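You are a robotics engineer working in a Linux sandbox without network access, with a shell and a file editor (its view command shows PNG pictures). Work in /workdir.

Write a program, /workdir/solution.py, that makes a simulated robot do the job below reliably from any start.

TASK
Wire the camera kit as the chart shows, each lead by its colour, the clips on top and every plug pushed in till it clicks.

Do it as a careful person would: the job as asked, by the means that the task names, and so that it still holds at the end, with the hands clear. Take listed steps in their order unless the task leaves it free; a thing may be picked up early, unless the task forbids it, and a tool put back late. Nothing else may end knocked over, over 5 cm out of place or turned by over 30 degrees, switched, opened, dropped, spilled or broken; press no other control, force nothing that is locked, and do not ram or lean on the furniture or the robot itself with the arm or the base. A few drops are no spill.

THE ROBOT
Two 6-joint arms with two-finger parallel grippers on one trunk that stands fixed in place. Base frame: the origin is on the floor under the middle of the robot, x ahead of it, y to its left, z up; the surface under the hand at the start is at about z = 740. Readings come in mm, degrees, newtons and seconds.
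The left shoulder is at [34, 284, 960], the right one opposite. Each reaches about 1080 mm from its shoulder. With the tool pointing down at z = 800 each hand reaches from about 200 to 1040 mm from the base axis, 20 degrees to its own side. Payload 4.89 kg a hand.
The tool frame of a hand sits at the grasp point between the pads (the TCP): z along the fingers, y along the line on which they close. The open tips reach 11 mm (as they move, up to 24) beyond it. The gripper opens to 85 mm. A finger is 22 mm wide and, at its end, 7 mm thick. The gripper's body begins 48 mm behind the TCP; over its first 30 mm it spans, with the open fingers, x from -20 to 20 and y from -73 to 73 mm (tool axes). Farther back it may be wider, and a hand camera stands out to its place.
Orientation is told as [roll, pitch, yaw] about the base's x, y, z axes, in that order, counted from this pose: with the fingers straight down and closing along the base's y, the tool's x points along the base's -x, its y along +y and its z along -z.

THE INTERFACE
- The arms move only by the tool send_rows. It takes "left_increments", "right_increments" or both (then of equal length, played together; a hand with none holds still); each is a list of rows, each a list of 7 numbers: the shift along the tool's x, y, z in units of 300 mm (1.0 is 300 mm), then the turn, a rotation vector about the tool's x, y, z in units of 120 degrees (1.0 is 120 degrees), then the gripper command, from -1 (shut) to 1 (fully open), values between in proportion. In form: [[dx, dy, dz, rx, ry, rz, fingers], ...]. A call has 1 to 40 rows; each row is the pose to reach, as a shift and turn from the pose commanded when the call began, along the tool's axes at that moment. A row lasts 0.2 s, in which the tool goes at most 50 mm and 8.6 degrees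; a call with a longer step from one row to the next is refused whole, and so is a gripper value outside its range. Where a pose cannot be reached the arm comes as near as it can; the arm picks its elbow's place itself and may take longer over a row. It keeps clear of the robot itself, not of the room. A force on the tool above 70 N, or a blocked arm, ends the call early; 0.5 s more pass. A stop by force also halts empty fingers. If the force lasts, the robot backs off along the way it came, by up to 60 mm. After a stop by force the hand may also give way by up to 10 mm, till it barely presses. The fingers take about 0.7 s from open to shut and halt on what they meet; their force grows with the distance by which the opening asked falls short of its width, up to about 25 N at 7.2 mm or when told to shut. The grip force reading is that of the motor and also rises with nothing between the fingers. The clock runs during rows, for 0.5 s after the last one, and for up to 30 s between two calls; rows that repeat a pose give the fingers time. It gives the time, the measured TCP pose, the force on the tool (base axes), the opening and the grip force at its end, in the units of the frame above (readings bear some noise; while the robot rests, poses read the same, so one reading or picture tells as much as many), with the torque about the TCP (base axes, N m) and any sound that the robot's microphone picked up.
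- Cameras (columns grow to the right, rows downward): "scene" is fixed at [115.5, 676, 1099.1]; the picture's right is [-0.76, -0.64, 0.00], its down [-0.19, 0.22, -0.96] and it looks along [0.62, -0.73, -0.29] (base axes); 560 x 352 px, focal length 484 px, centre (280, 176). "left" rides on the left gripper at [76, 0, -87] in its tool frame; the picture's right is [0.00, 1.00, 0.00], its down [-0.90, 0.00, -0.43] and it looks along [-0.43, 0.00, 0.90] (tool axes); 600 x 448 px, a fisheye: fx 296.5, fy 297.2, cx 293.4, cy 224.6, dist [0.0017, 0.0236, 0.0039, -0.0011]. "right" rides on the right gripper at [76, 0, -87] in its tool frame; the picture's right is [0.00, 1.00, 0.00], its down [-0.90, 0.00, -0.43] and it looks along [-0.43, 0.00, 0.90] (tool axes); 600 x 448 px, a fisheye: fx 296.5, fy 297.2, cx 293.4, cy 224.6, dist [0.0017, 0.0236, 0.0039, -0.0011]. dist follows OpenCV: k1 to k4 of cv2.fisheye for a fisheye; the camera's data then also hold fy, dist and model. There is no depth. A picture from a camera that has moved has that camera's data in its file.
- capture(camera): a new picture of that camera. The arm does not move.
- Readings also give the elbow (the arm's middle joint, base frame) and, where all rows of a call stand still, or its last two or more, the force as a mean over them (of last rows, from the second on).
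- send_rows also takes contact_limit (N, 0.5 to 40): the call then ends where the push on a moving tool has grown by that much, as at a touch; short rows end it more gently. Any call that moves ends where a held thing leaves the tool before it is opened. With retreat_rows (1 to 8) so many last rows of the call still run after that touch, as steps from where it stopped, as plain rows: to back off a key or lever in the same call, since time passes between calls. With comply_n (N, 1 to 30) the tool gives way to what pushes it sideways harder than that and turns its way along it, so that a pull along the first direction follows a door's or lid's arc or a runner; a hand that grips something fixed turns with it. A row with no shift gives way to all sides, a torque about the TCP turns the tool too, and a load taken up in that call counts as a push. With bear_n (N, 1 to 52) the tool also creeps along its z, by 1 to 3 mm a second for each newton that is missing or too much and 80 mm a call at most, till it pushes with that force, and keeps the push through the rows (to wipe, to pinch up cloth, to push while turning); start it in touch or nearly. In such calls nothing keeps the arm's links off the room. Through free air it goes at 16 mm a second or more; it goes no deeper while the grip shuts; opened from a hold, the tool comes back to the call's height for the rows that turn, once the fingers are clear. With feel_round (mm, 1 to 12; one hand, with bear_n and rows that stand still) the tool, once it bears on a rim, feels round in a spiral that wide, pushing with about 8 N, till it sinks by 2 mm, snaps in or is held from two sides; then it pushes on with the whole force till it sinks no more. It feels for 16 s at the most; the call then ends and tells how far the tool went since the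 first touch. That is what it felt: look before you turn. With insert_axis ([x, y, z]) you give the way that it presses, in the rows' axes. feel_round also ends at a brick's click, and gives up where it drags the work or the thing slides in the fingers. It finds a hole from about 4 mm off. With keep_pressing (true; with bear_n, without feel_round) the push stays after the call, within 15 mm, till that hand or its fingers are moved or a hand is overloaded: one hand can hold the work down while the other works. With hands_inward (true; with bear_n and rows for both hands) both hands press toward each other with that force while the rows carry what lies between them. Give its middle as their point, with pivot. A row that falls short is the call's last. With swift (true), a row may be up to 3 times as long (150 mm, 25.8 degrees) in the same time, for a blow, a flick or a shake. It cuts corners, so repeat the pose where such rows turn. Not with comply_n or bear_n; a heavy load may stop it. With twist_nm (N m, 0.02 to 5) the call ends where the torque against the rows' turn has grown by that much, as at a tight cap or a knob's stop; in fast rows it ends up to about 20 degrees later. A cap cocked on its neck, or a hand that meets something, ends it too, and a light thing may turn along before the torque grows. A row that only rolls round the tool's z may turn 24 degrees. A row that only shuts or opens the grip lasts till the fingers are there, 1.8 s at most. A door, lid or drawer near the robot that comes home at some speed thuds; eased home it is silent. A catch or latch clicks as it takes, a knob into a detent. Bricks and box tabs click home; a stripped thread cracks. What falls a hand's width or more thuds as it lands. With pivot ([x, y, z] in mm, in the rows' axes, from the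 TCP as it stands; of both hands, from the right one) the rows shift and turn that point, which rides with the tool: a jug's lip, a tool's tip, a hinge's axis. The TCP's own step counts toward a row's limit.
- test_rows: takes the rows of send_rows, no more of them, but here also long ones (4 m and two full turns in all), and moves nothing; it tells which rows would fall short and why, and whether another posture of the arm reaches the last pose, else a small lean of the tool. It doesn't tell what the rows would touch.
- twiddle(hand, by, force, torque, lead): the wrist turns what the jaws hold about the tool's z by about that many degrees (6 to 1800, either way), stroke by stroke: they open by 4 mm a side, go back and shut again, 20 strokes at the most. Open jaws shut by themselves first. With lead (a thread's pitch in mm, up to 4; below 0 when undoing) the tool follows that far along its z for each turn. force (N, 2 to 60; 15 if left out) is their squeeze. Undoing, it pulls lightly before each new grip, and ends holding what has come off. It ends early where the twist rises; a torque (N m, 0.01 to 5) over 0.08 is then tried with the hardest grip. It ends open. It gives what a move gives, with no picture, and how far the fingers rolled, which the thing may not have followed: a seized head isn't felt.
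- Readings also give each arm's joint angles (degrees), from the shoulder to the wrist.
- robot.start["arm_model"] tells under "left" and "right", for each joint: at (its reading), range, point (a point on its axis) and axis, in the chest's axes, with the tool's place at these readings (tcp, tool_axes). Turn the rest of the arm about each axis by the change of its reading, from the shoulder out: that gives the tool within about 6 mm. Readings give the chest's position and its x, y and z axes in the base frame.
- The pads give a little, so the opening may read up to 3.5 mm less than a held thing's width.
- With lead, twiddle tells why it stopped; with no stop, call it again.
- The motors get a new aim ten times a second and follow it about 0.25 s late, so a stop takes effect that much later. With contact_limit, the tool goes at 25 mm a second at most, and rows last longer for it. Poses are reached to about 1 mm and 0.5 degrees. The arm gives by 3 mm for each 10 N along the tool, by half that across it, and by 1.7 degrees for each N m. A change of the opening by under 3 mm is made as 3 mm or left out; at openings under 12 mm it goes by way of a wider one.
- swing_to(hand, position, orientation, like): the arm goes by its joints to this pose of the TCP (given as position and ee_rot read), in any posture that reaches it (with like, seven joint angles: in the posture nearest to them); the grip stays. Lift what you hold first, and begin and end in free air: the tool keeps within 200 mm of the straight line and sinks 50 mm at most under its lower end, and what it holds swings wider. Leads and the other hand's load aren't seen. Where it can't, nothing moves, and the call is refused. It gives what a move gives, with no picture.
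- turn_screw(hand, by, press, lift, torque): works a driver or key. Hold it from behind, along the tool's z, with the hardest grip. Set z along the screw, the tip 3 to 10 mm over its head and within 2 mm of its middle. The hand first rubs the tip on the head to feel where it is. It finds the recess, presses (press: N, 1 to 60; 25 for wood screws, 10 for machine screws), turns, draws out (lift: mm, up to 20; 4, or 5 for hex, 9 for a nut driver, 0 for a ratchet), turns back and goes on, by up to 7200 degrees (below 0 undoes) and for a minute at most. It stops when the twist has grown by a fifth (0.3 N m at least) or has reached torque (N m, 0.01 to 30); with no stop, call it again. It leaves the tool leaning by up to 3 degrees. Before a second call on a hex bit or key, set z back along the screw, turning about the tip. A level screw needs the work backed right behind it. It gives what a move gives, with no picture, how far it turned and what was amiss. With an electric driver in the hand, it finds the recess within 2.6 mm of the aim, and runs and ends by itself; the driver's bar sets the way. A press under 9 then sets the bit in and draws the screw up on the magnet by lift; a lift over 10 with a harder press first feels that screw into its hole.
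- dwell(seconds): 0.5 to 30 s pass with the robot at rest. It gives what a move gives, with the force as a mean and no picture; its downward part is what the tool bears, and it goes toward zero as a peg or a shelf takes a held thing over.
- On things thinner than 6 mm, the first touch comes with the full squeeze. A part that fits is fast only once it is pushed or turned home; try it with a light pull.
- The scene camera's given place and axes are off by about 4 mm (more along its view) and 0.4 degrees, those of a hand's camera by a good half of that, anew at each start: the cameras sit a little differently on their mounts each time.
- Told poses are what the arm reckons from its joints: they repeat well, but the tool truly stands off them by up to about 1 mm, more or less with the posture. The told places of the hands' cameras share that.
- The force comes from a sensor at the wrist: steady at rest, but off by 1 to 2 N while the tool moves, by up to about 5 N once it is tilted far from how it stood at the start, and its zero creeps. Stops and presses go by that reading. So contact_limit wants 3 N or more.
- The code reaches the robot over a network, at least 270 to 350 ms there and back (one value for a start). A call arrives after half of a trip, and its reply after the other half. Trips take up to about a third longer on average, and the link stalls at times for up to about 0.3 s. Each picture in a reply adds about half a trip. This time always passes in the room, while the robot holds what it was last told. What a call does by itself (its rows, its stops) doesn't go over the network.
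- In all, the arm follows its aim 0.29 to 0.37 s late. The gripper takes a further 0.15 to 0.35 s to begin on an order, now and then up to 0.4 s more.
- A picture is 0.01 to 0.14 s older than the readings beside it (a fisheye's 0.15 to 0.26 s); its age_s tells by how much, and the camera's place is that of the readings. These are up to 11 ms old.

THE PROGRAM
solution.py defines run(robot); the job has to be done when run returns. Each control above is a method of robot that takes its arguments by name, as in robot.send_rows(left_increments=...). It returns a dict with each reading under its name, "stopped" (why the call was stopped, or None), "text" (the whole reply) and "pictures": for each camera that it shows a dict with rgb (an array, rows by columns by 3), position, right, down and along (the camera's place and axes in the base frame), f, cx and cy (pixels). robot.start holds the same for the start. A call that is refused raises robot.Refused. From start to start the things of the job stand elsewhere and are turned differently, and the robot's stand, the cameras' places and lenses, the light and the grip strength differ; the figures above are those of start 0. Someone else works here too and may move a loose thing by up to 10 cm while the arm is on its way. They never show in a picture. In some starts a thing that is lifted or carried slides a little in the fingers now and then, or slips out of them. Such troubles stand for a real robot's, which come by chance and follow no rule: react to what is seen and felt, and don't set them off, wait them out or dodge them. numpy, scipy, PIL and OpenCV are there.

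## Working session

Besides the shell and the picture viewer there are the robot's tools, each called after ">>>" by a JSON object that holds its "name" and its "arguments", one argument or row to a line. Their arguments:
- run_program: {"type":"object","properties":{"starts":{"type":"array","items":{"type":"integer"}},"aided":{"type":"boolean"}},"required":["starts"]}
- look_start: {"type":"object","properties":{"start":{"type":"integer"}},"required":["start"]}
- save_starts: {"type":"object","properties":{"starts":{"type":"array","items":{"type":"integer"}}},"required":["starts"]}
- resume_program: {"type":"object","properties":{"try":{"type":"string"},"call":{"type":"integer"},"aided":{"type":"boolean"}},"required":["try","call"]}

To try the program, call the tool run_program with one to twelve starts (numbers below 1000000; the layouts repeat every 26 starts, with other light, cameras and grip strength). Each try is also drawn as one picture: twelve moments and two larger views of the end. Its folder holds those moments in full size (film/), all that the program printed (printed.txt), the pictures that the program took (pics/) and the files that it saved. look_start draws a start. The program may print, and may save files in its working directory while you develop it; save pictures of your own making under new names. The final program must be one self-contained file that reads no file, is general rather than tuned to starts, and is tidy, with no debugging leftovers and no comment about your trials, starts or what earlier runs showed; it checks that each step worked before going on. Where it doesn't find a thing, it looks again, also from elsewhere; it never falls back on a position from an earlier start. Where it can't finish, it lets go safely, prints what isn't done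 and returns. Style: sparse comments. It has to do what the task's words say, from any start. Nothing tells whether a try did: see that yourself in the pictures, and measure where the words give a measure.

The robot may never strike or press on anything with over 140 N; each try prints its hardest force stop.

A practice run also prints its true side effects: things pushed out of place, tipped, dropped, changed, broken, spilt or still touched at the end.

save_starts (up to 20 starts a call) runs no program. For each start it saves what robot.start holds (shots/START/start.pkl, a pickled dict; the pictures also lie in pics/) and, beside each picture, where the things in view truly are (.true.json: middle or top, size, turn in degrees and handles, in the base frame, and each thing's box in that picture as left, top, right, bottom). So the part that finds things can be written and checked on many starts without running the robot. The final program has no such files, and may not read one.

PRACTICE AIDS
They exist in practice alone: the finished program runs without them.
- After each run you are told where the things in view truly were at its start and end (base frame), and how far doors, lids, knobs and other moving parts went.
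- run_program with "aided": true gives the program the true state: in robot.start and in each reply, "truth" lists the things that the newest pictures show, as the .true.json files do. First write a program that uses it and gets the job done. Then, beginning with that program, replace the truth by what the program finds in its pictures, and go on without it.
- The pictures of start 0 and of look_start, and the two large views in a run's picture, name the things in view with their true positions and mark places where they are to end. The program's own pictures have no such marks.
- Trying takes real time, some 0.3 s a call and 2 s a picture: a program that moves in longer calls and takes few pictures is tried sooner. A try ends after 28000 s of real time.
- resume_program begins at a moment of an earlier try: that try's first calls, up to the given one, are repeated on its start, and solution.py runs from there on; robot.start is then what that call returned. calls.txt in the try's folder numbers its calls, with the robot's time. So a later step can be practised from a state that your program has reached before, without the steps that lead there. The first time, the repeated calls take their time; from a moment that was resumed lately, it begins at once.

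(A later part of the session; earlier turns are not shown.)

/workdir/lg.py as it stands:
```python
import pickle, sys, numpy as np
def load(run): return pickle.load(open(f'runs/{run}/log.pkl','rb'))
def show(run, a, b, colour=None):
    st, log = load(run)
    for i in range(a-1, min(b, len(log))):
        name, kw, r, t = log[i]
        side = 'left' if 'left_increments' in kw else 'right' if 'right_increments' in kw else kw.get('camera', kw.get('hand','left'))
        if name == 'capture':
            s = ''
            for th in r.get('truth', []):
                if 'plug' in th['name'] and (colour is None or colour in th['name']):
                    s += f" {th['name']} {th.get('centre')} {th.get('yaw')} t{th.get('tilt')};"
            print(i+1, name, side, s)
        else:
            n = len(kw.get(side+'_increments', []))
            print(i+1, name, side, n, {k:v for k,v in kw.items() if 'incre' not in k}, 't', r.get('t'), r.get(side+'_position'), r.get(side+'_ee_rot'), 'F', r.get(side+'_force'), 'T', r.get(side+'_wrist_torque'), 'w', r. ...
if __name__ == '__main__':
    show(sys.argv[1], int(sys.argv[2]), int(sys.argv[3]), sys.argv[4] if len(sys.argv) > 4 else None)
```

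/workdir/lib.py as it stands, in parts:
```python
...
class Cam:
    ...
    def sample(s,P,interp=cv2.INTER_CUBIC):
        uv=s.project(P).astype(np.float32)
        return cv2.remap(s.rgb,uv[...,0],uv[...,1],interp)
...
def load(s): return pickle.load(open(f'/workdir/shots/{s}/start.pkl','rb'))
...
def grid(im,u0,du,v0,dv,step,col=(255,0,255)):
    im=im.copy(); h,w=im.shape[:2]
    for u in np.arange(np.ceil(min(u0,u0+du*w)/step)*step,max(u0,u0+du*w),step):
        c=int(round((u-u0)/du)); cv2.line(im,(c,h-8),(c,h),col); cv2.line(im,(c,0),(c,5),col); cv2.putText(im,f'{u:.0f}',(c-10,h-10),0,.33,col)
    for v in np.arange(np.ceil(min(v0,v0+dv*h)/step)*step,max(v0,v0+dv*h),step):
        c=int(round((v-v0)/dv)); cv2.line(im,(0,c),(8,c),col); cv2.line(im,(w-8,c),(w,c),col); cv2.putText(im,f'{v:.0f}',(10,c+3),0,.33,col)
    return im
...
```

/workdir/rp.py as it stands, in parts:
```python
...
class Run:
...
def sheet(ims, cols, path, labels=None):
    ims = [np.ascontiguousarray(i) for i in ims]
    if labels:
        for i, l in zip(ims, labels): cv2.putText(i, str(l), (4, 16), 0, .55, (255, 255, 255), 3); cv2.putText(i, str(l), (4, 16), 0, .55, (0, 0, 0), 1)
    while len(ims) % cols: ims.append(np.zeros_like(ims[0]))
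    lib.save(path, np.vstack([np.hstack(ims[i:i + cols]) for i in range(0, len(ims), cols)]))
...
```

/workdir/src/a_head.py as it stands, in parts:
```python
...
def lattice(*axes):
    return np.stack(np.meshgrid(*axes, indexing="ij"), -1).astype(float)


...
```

View /workdir/v/s.png

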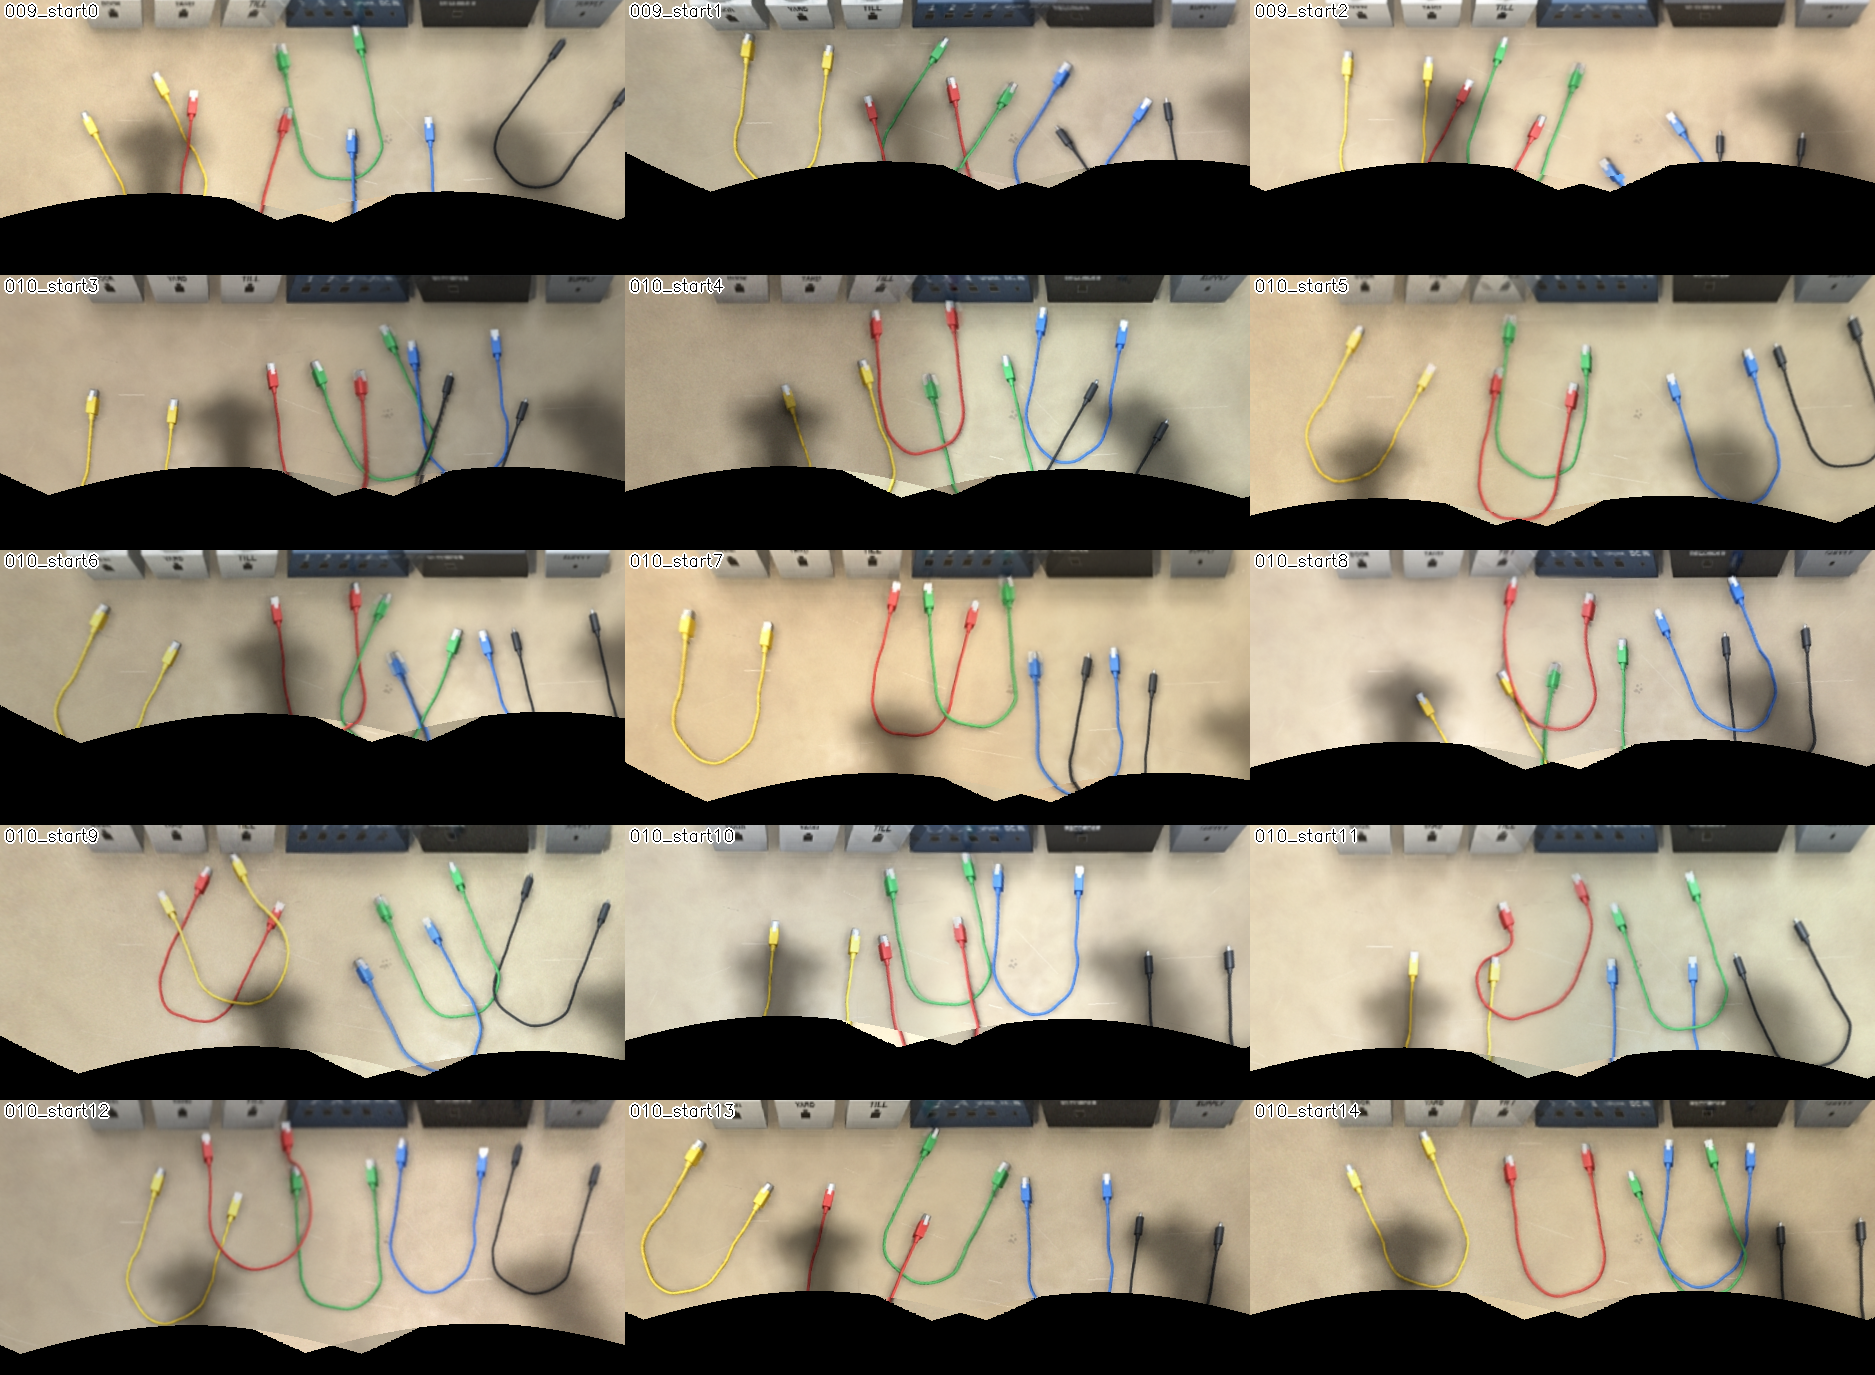

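```bash
cd /workdir && python3 - <<'EOF'
import glob, lg
for d in sorted(glob.glob('runs/009*')+glob.glob('runs/010*')):
    st, log = lg.load(d[5:])
    for i,(n,kw,r,t) in enumerate(log):
        h = r.get('heard')
        if h and h!='snap':
            side = 'left' if 'left_increments' in kw else 'right'
            print(d[5:], i+1, n, h, len(kw.get(side+'_increments',[])), r.get(side+'_position'), r.get(side+'_gripper_width'), r.get(side+'_force'))
import pickle
s=pickle.load(open('shots/0/start.pkl','rb'))
print([j['range'] for j in s['arm_model']['left']['joints']] if 'joints' in s['arm_model']['left'] else s['arm_model']['left'])
EOF
cat > tbl.py <<'EOF'
from rp import *
import lib
ims=[]
for s in (0,1,5):
    st=lib.load(s)
    P=lattice(np.arange(1100,100,-2.5),np.arange(1000,-1000,-2.5),[740])[:,:,0]
    row=[]
    for c in ('left','right'):
        im=lib.Cam(st['pictures'][c]).sample(P,cv2.INTER_LINEAR)
        row.append(lib.grid(im,1000,-2.5,1100,-2.5,100))
    ims+=row
sheet(ims,2,'v/s.png')
EOF
python3 tbl.py
```

```text
009_start0 73 send_rows pop 1 [712.6, 60.4, 865.0] 22.1 [0.2, 1.6, -0.5]
009_start1 107 send_rows pop 7 [554.8, -59.4, 767.9] 12.9 [0.2, 0.4, -0.2]
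010_start10 41 send_rows pop 7 [615.7, 159.0, 767.6] 14.1 [0.4, 0.7, -0.1]
010_start12 52 send_rows pop 7 [679.9, 225.7, 767.5] 13.9 [0.3, -0.5, 0.1]
010_start13 46 send_rows thud 8 [700.5, 313.7, 979.4] 22.0 [-0.1, 0.3, -0.9]
010_start3 46 send_rows thud 5 [679.2, 144.8, 864.6] 21.7 [0.0, -0.1, -0.5]
010_start4 45 send_rows pop 1 [649.4, 126.0, 863.8] 22.0 [0.4, -0.4, 0.2]
010_start7 43 send_rows pop 5 [723.6, 458.6, 865.3] 21.9 [0.3, -0.6, -0.2]
{'at': [10.76, 12.81, 0.0, 93.0, 105.84, 89.98, 10.75], 'range': [[-170.0, 170.0], [-95.0, 112.0], [0.0, 0.0], [2.0, 164.0], [-66.0, 273.0], [-170.0, 170.0], [-175.0, 175.0]], 'point': [[60.0, 420.0, 0.0], [34.2, 284.4, 0.0], [34.2, 284.4, 0.0], [151.3, 395.5, 414.4], [521.8, 325.1, 307.6], [498.1, 200.4, 307.6], [596.4, 181.7, 207.6]], 'axis': [[0.0, 0.0, -1.0], [0.1866, 0.9824, 0.0], [0.0, 0.0, 0.0], [0.1866, 0.9824, 0.0], [-0.1866, -0.9824, 0.0], [0.9824, -0.1866, 0.0004], [-0.0004, 0.0004, 1.0]], 'slides': [False, False, False, False, False, False, False], 'tcp': [596.5, 181.6, 65.6], 'tool_axes': [[-1.0, 0.0001, -0.0004], [0.0001, 1.0, -0.0004], [0.0004, -0.0004, -1.0]]}
```

View /workdir/v/s.png

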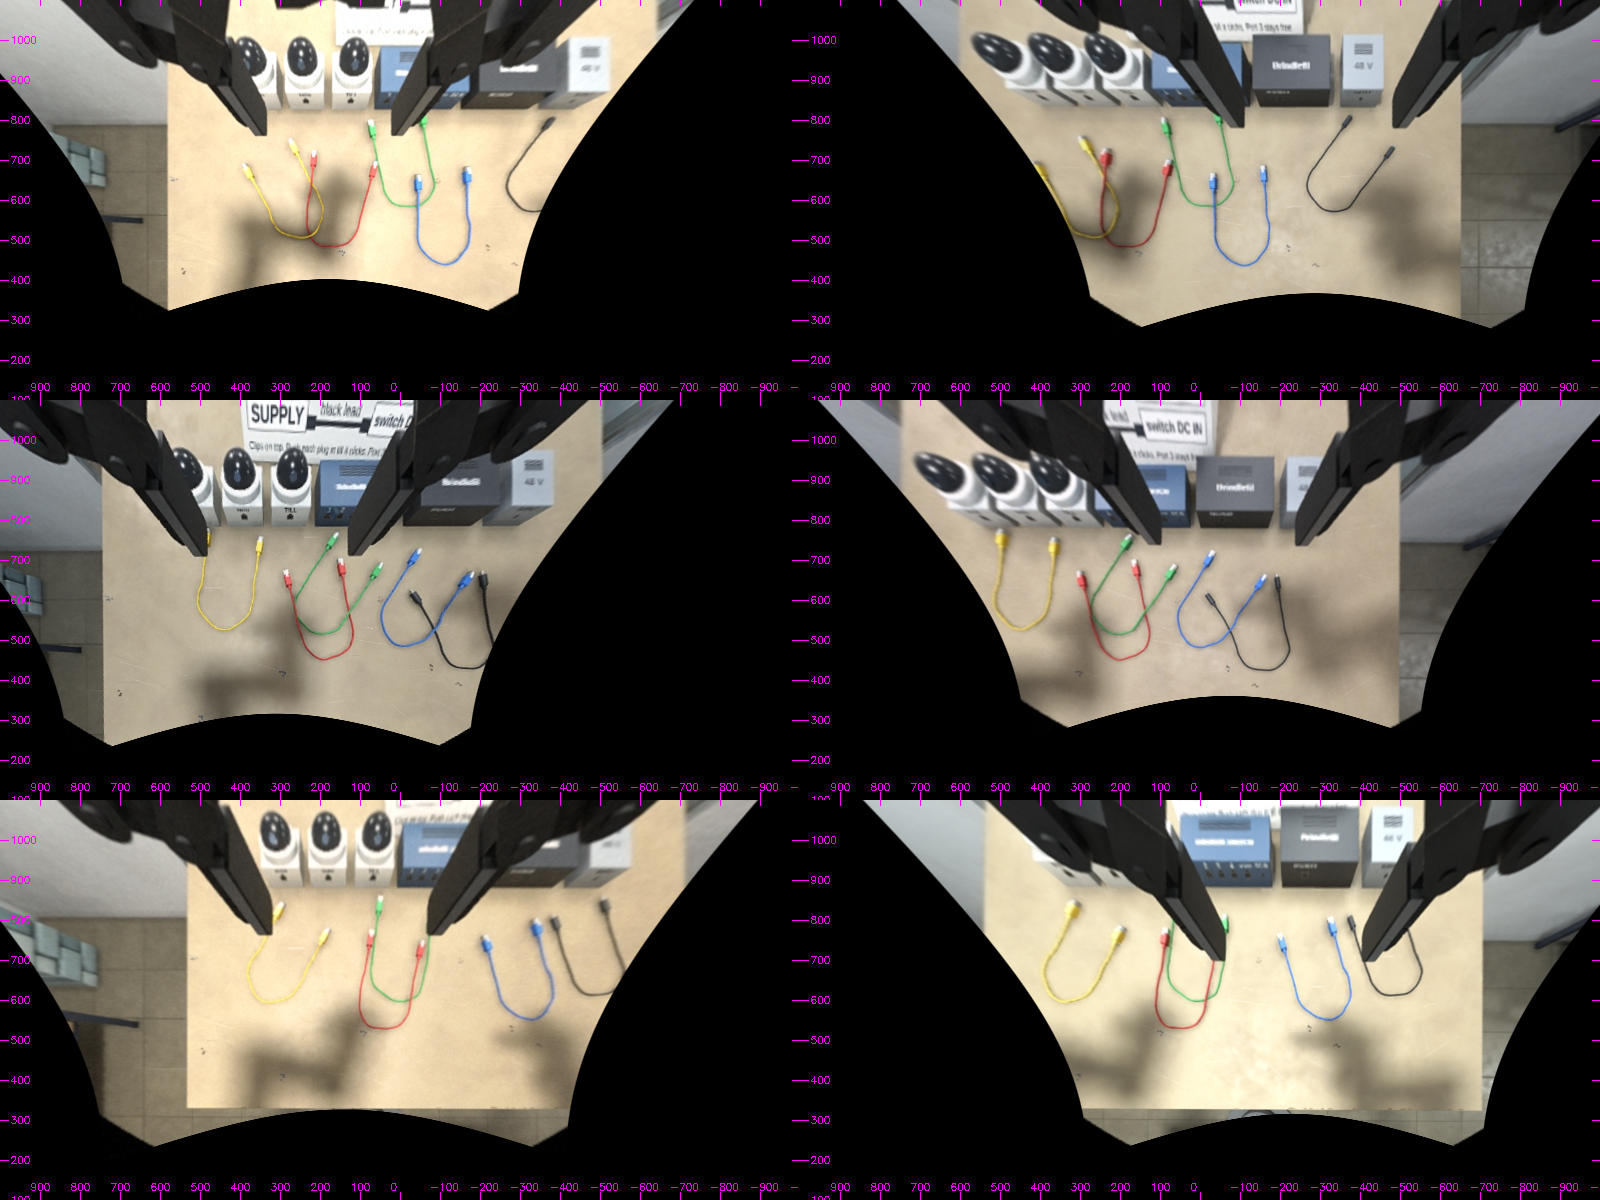

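```bash
cd /workdir && python3 lg.py 010_start4 36 47 red | cut -c1-230; echo; python3 lg.py 010_start7 36 45 | cut -c1-330; echo; python3 lg.py 009_start0 64 75 | cut -c1-330; python3 rp.py 010_start4:$(python3 -c "
from rp import *
r=Run('010_start4'); print(','.join(map(str,[c for c in r.calls if 30<c<52][-3:])))") 010_start7:$(python3 -c "
from rp import *
r=Run('010_start7'); print(','.join(map(str,[c for c in r.calls if 30<c<47][-3:])))")
```

```text
36 capture left  red plug [819.0, 340.0, 766.0] -90.0 t90; red plug [818.0, 45.0, 766.0] -90.0 t89;
37 send_rows left 4 {} t 71.6 [726.0, 145.8, 781.5] [0.0, 0.1, 15.7] F [-0.3, -0.5, 0.3] T [0.08, -0.04, 0.02] w 22.0 None | None
38 send_rows left 6 {'contact_limit': 5} t 73.9 [725.9, 145.7, 764.0] [0.0, 0.1, 15.7] F [-0.3, -0.4, 1.3] T [0.05, 0.01, 0.01] w 22.0 None | stopped in row 6 (left hand): the force on the tool changed by as much as was asked; the
39 send_rows left 1 {} t 75.0 [725.8, 146.8, 764.7] [0.0, 0.0, 15.2] F [0.3, -0.4, 0.1] T [0.06, 0.04, 0.0] w 22.0 None | None
40 send_rows left 1 {} t 76.7 [725.9, 146.8, 764.9] [0.0, 0.0, 15.2] F [0.4, -0.4, 0.1] T [0.07, 0.06, 0.0] w 14.0 None | None
41 send_rows left 7 {} t 79.1 [659.1, 127.4, 767.6] [-0.1, -0.3, 15.4] F [5.4, -1.6, 0.2] T [0.03, -0.01, 0.1] w 14.0 None | None
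42 send_rows left 1 {'contact_limit': 5} t 80.2 [658.8, 127.2, 765.1] [-0.2, -0.3, 15.4] F [5.4, -1.8, 0.7] T [0.04, 0.0, 0.1] w 14.0 None | None
43 send_rows left 1 {} t 82.8 [660.0, 126.8, 765.9] [-0.1, -0.3, 15.3] F [2.0, 0.1, 0.3] T [0.08, 0.0, 0.0] w 21.2 None | None
44 send_rows left 4 {} t 84.5 [664.5, 128.4, 859.2] [0.0, -1.1, 16.1] F [22.6, -2.8, -14.4] T [0.29, -0.44, 0.36] w 22.4 None | None
45 send_rows left 1 {} t 85.7 [649.4, 126.0, 863.8] [-0.1, -0.3, 15.3] F [0.4, -0.4, 0.2] T [0.08, 0.07, 0.0] w 22.0 pop | None
46 capture left  red plug [817.0, 338.0, 767.0] -84.0 t88; red plug [670.0, 16.0, 748.0] -163.0 t85;
47 send_rows left 4 {} t 88.9 [654.9, 125.3, 781.3] [0.0, -0.1, 17.3] F [-0.2, -0.6, 0.8] T [0.08, -0.03, 0.01] w 22.0 None | None

36 send_rows left 4 {} t 72.6 [792.6, 445.2, 782.1] [0.0, 0.0, -10.2] F [1.3, -1.1, 0.4] T [0.16, 0.19, 0.02] w 21.9 None | None
37 send_rows left 6 {'contact_limit': 5} t 75.0 [792.7, 445.2, 763.6] [0.0, 0.0, -10.2] F [0.7, -0.3, 1.1] T [0.04, 0.09, 0.0] w 21.9 None | stopped in row 6 (left hand): the force on the tool changed by as much as was asked; the commanded pose now lies on the row's line, as far along as the tool got
38 send_rows left 1 {} t 76.2 [792.9, 446.1, 764.6] [0.0, 0.0, -10.2] F [0.7, -0.6, 0.0] T [0.1, 0.09, 0.03] w 21.9 None | None
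39 send_rows left 1 {} t 77.8 [792.8, 446.0, 764.5] [0.0, -0.1, -10.2] F [0.8, -0.4, 0.0] T [0.04, 0.09, 0.03] w 13.9 None | None
40 send_rows left 7 {} t 80.2 [726.7, 458.1, 768.8] [0.3, -0.1, -10.6] F [10.7, -1.6, 0.1] T [0.08, 0.03, -0.18] w 13.9 None | None
41 send_rows left 1 {'contact_limit': 5} t 81.5 [725.8, 458.8, 765.7] [0.3, -0.1, -10.5] F [11.1, -1.3, 0.4] T [0.05, 0.11, -0.17] w 13.9 None | None
42 send_rows left 1 {} t 84.5 [728.4, 459.4, 767.2] [0.2, -0.3, -10.7] F [3.2, -2.3, -0.5] T [0.07, 0.1, 0.01] w 21.2 None | None
43 send_rows left 5 {} t 86.5 [723.6, 458.6, 865.3] [0.4, 0.1, -10.2] F [0.3, -0.6, -0.2] T [0.08, 0.02, 0.0] w 21.9 pop | None
44 send_rows left 1 {} t 87.7 [716.1, 459.3, 864.8] [0.3, 0.1, -10.2] F [0.7, -0.5, -0.2] T [0.09, 0.11, 0.01] w 21.9 None | None
45 capture left  red plug [816.0, 520.0, 748.0] -57.0 t84; red plug [868.0, 196.0, 766.0] -95.0 t90; yellow plug [799.0, 575.0, 746.0] -99.0 t90; yellow plug [715.0, 462.0, 746.0] -101.0 t90; green plug [852.0, 257.0, 748.0] -70.0 t81; green plug [852.0, 64.0, 746.0] -93.0 t90; blue plug [733.0, 18.0, 746.0] -87.0 t90; blue plug

64 capture left  red plug [819.0, 340.0, 766.0] -90.0 t90; red plug [818.0, 45.0, 766.0] -91.0 t90; yellow plug [818.0, 235.0, 766.0] -90.0 t91; yellow plug [819.0, 16.0, 766.0] -90.0 t90; green plug [775.0, 74.0, 746.0] -77.0 t90; green plug [803.0, -51.0, 746.0] -78.0 t90; blue plug [641.0, -40.0, 747.0] -89.0 t87; blue plug [
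65 send_rows left 4 {} t 124.3 [779.5, 75.1, 781.5] [0.1, -0.3, 12.4] F [0.2, -0.2, 0.0] T [0.03, 0.0, 0.0] w 22.1 None | None
66 send_rows left 6 {'contact_limit': 5} t 126.5 [779.4, 75.0, 764.4] [0.0, -0.3, 12.4] F [0.2, 1.4, 0.3] T [-0.18, 0.0, -0.01] w 22.1 None | stopped in row 6 (left hand): the force on the tool changed by as much as was asked; the commanded pose now lies on the row's line, as far along as the tool got
67 send_rows left 1 {} t 127.7 [778.9, 74.2, 765.3] [-0.2, 0.1, 12.4] F [0.1, 0.7, -0.7] T [-0.05, -0.03, -0.01] w 22.1 None | None
68 send_rows left 1 {} t 129.3 [778.9, 74.1, 765.5] [-0.2, 0.1, 12.4] F [-0.2, 0.4, -0.7] T [-0.05, -0.07, -0.01] w 14.1 None | None
69 send_rows left 7 {} t 131.7 [711.2, 60.1, 768.1] [0.2, 0.1, 12.5] F [1.3, 0.8, -0.5] T [0.01, 0.02, -0.03] w 14.1 None | None
70 send_rows left 1 {'contact_limit': 5} t 132.9 [711.0, 60.2, 765.6] [0.2, 0.2, 12.5] F [1.2, 1.1, 0.3] T [-0.06, 0.02, -0.02] w 14.1 None | None
71 send_rows left 1 {} t 135.2 [711.0, 60.3, 765.6] [0.2, 0.1, 12.5] F [0.6, 1.2, -0.1] T [-0.07, 0.02, -0.01] w 22.1 None | None
72 send_rows left 4 {} t 137.0 [714.1, 61.5, 861.0] [0.1, -0.5, 12.9] F [10.8, 1.3, -10.1] T [0.3, -0.23, 0.17] w 21.6 None | None
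73 send_rows left 1 {} t 138.2 [712.6, 60.4, 865.0] [-0.1, -0.1, 12.3] F [0.2, 1.6, -0.5] T [-0.06, -0.04, -0.03] w 22.1 pop | None
74 capture left  red plug [818.0, 340.0, 766.0] -88.0 t90; red plug [791.0, 32.0, 758.0] -84.0 t50; yellow plug [818.0, 235.0, 766.0] -90.0 t91; yellow plug [819.0, 16.0, 766.0] -90.0 t90; green plug [712.0, 60.0, 746.0] -86.0 t90; green plug [802.0, -51.0, 746.0] -79.0 t90; blue plug [640.0, -41.0, 747.0] -84.0 t87; blue plug [
75 send_rows left 5 {} t 141.4 [707.4, 58.8, 781.3] [-0.1, 0.0, 4.1] F [0.2, 0.1, 0.0] T [-0.02, 0.0, 0.0] w 22.1 None | None
```

View /workdir/v/s.png

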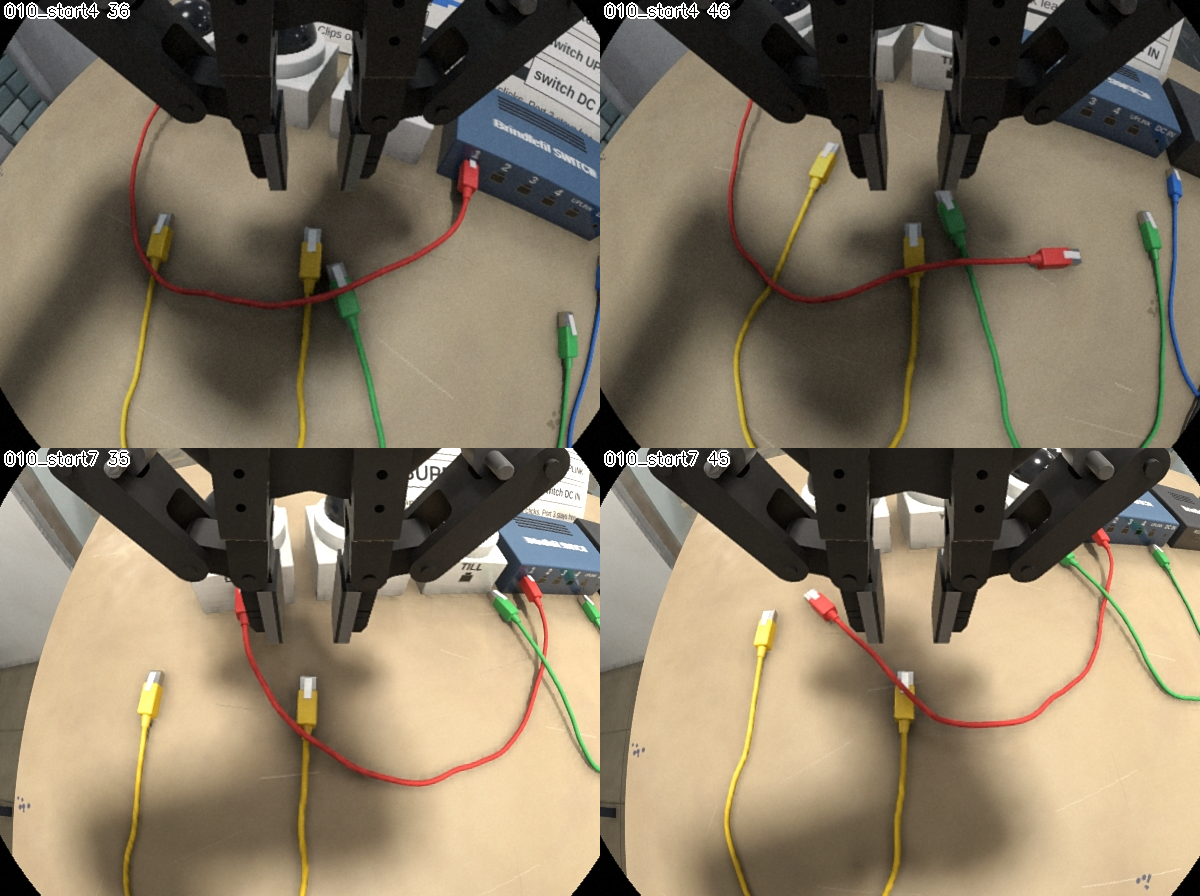

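```bash
cd /workdir && mkdir -p old && cp -r src old/src_v1 && python3 - <<'EOF'
import pickle, cv2, numpy as np
from rp import *
D = pickle.load(open('v/held.pkl','rb'))
ims=[];lab=[]
seen=set()
for d in D[1::7]:
    if len(ims)>=12: break
    im=d['picture']['rgb'][130:330,235:355]
    ims.append(cv2.resize(im[::-1,::-1],None,fx=2.5,fy=2.5,interpolation=cv2.INTER_CUBIC)); lab.append(f"{d['run'][4:]} {d['call']} t{d['truth']['tilt']}")
sheet(ims,6,'v/s.png',lab)
EOF
```

```text
(no output)
```

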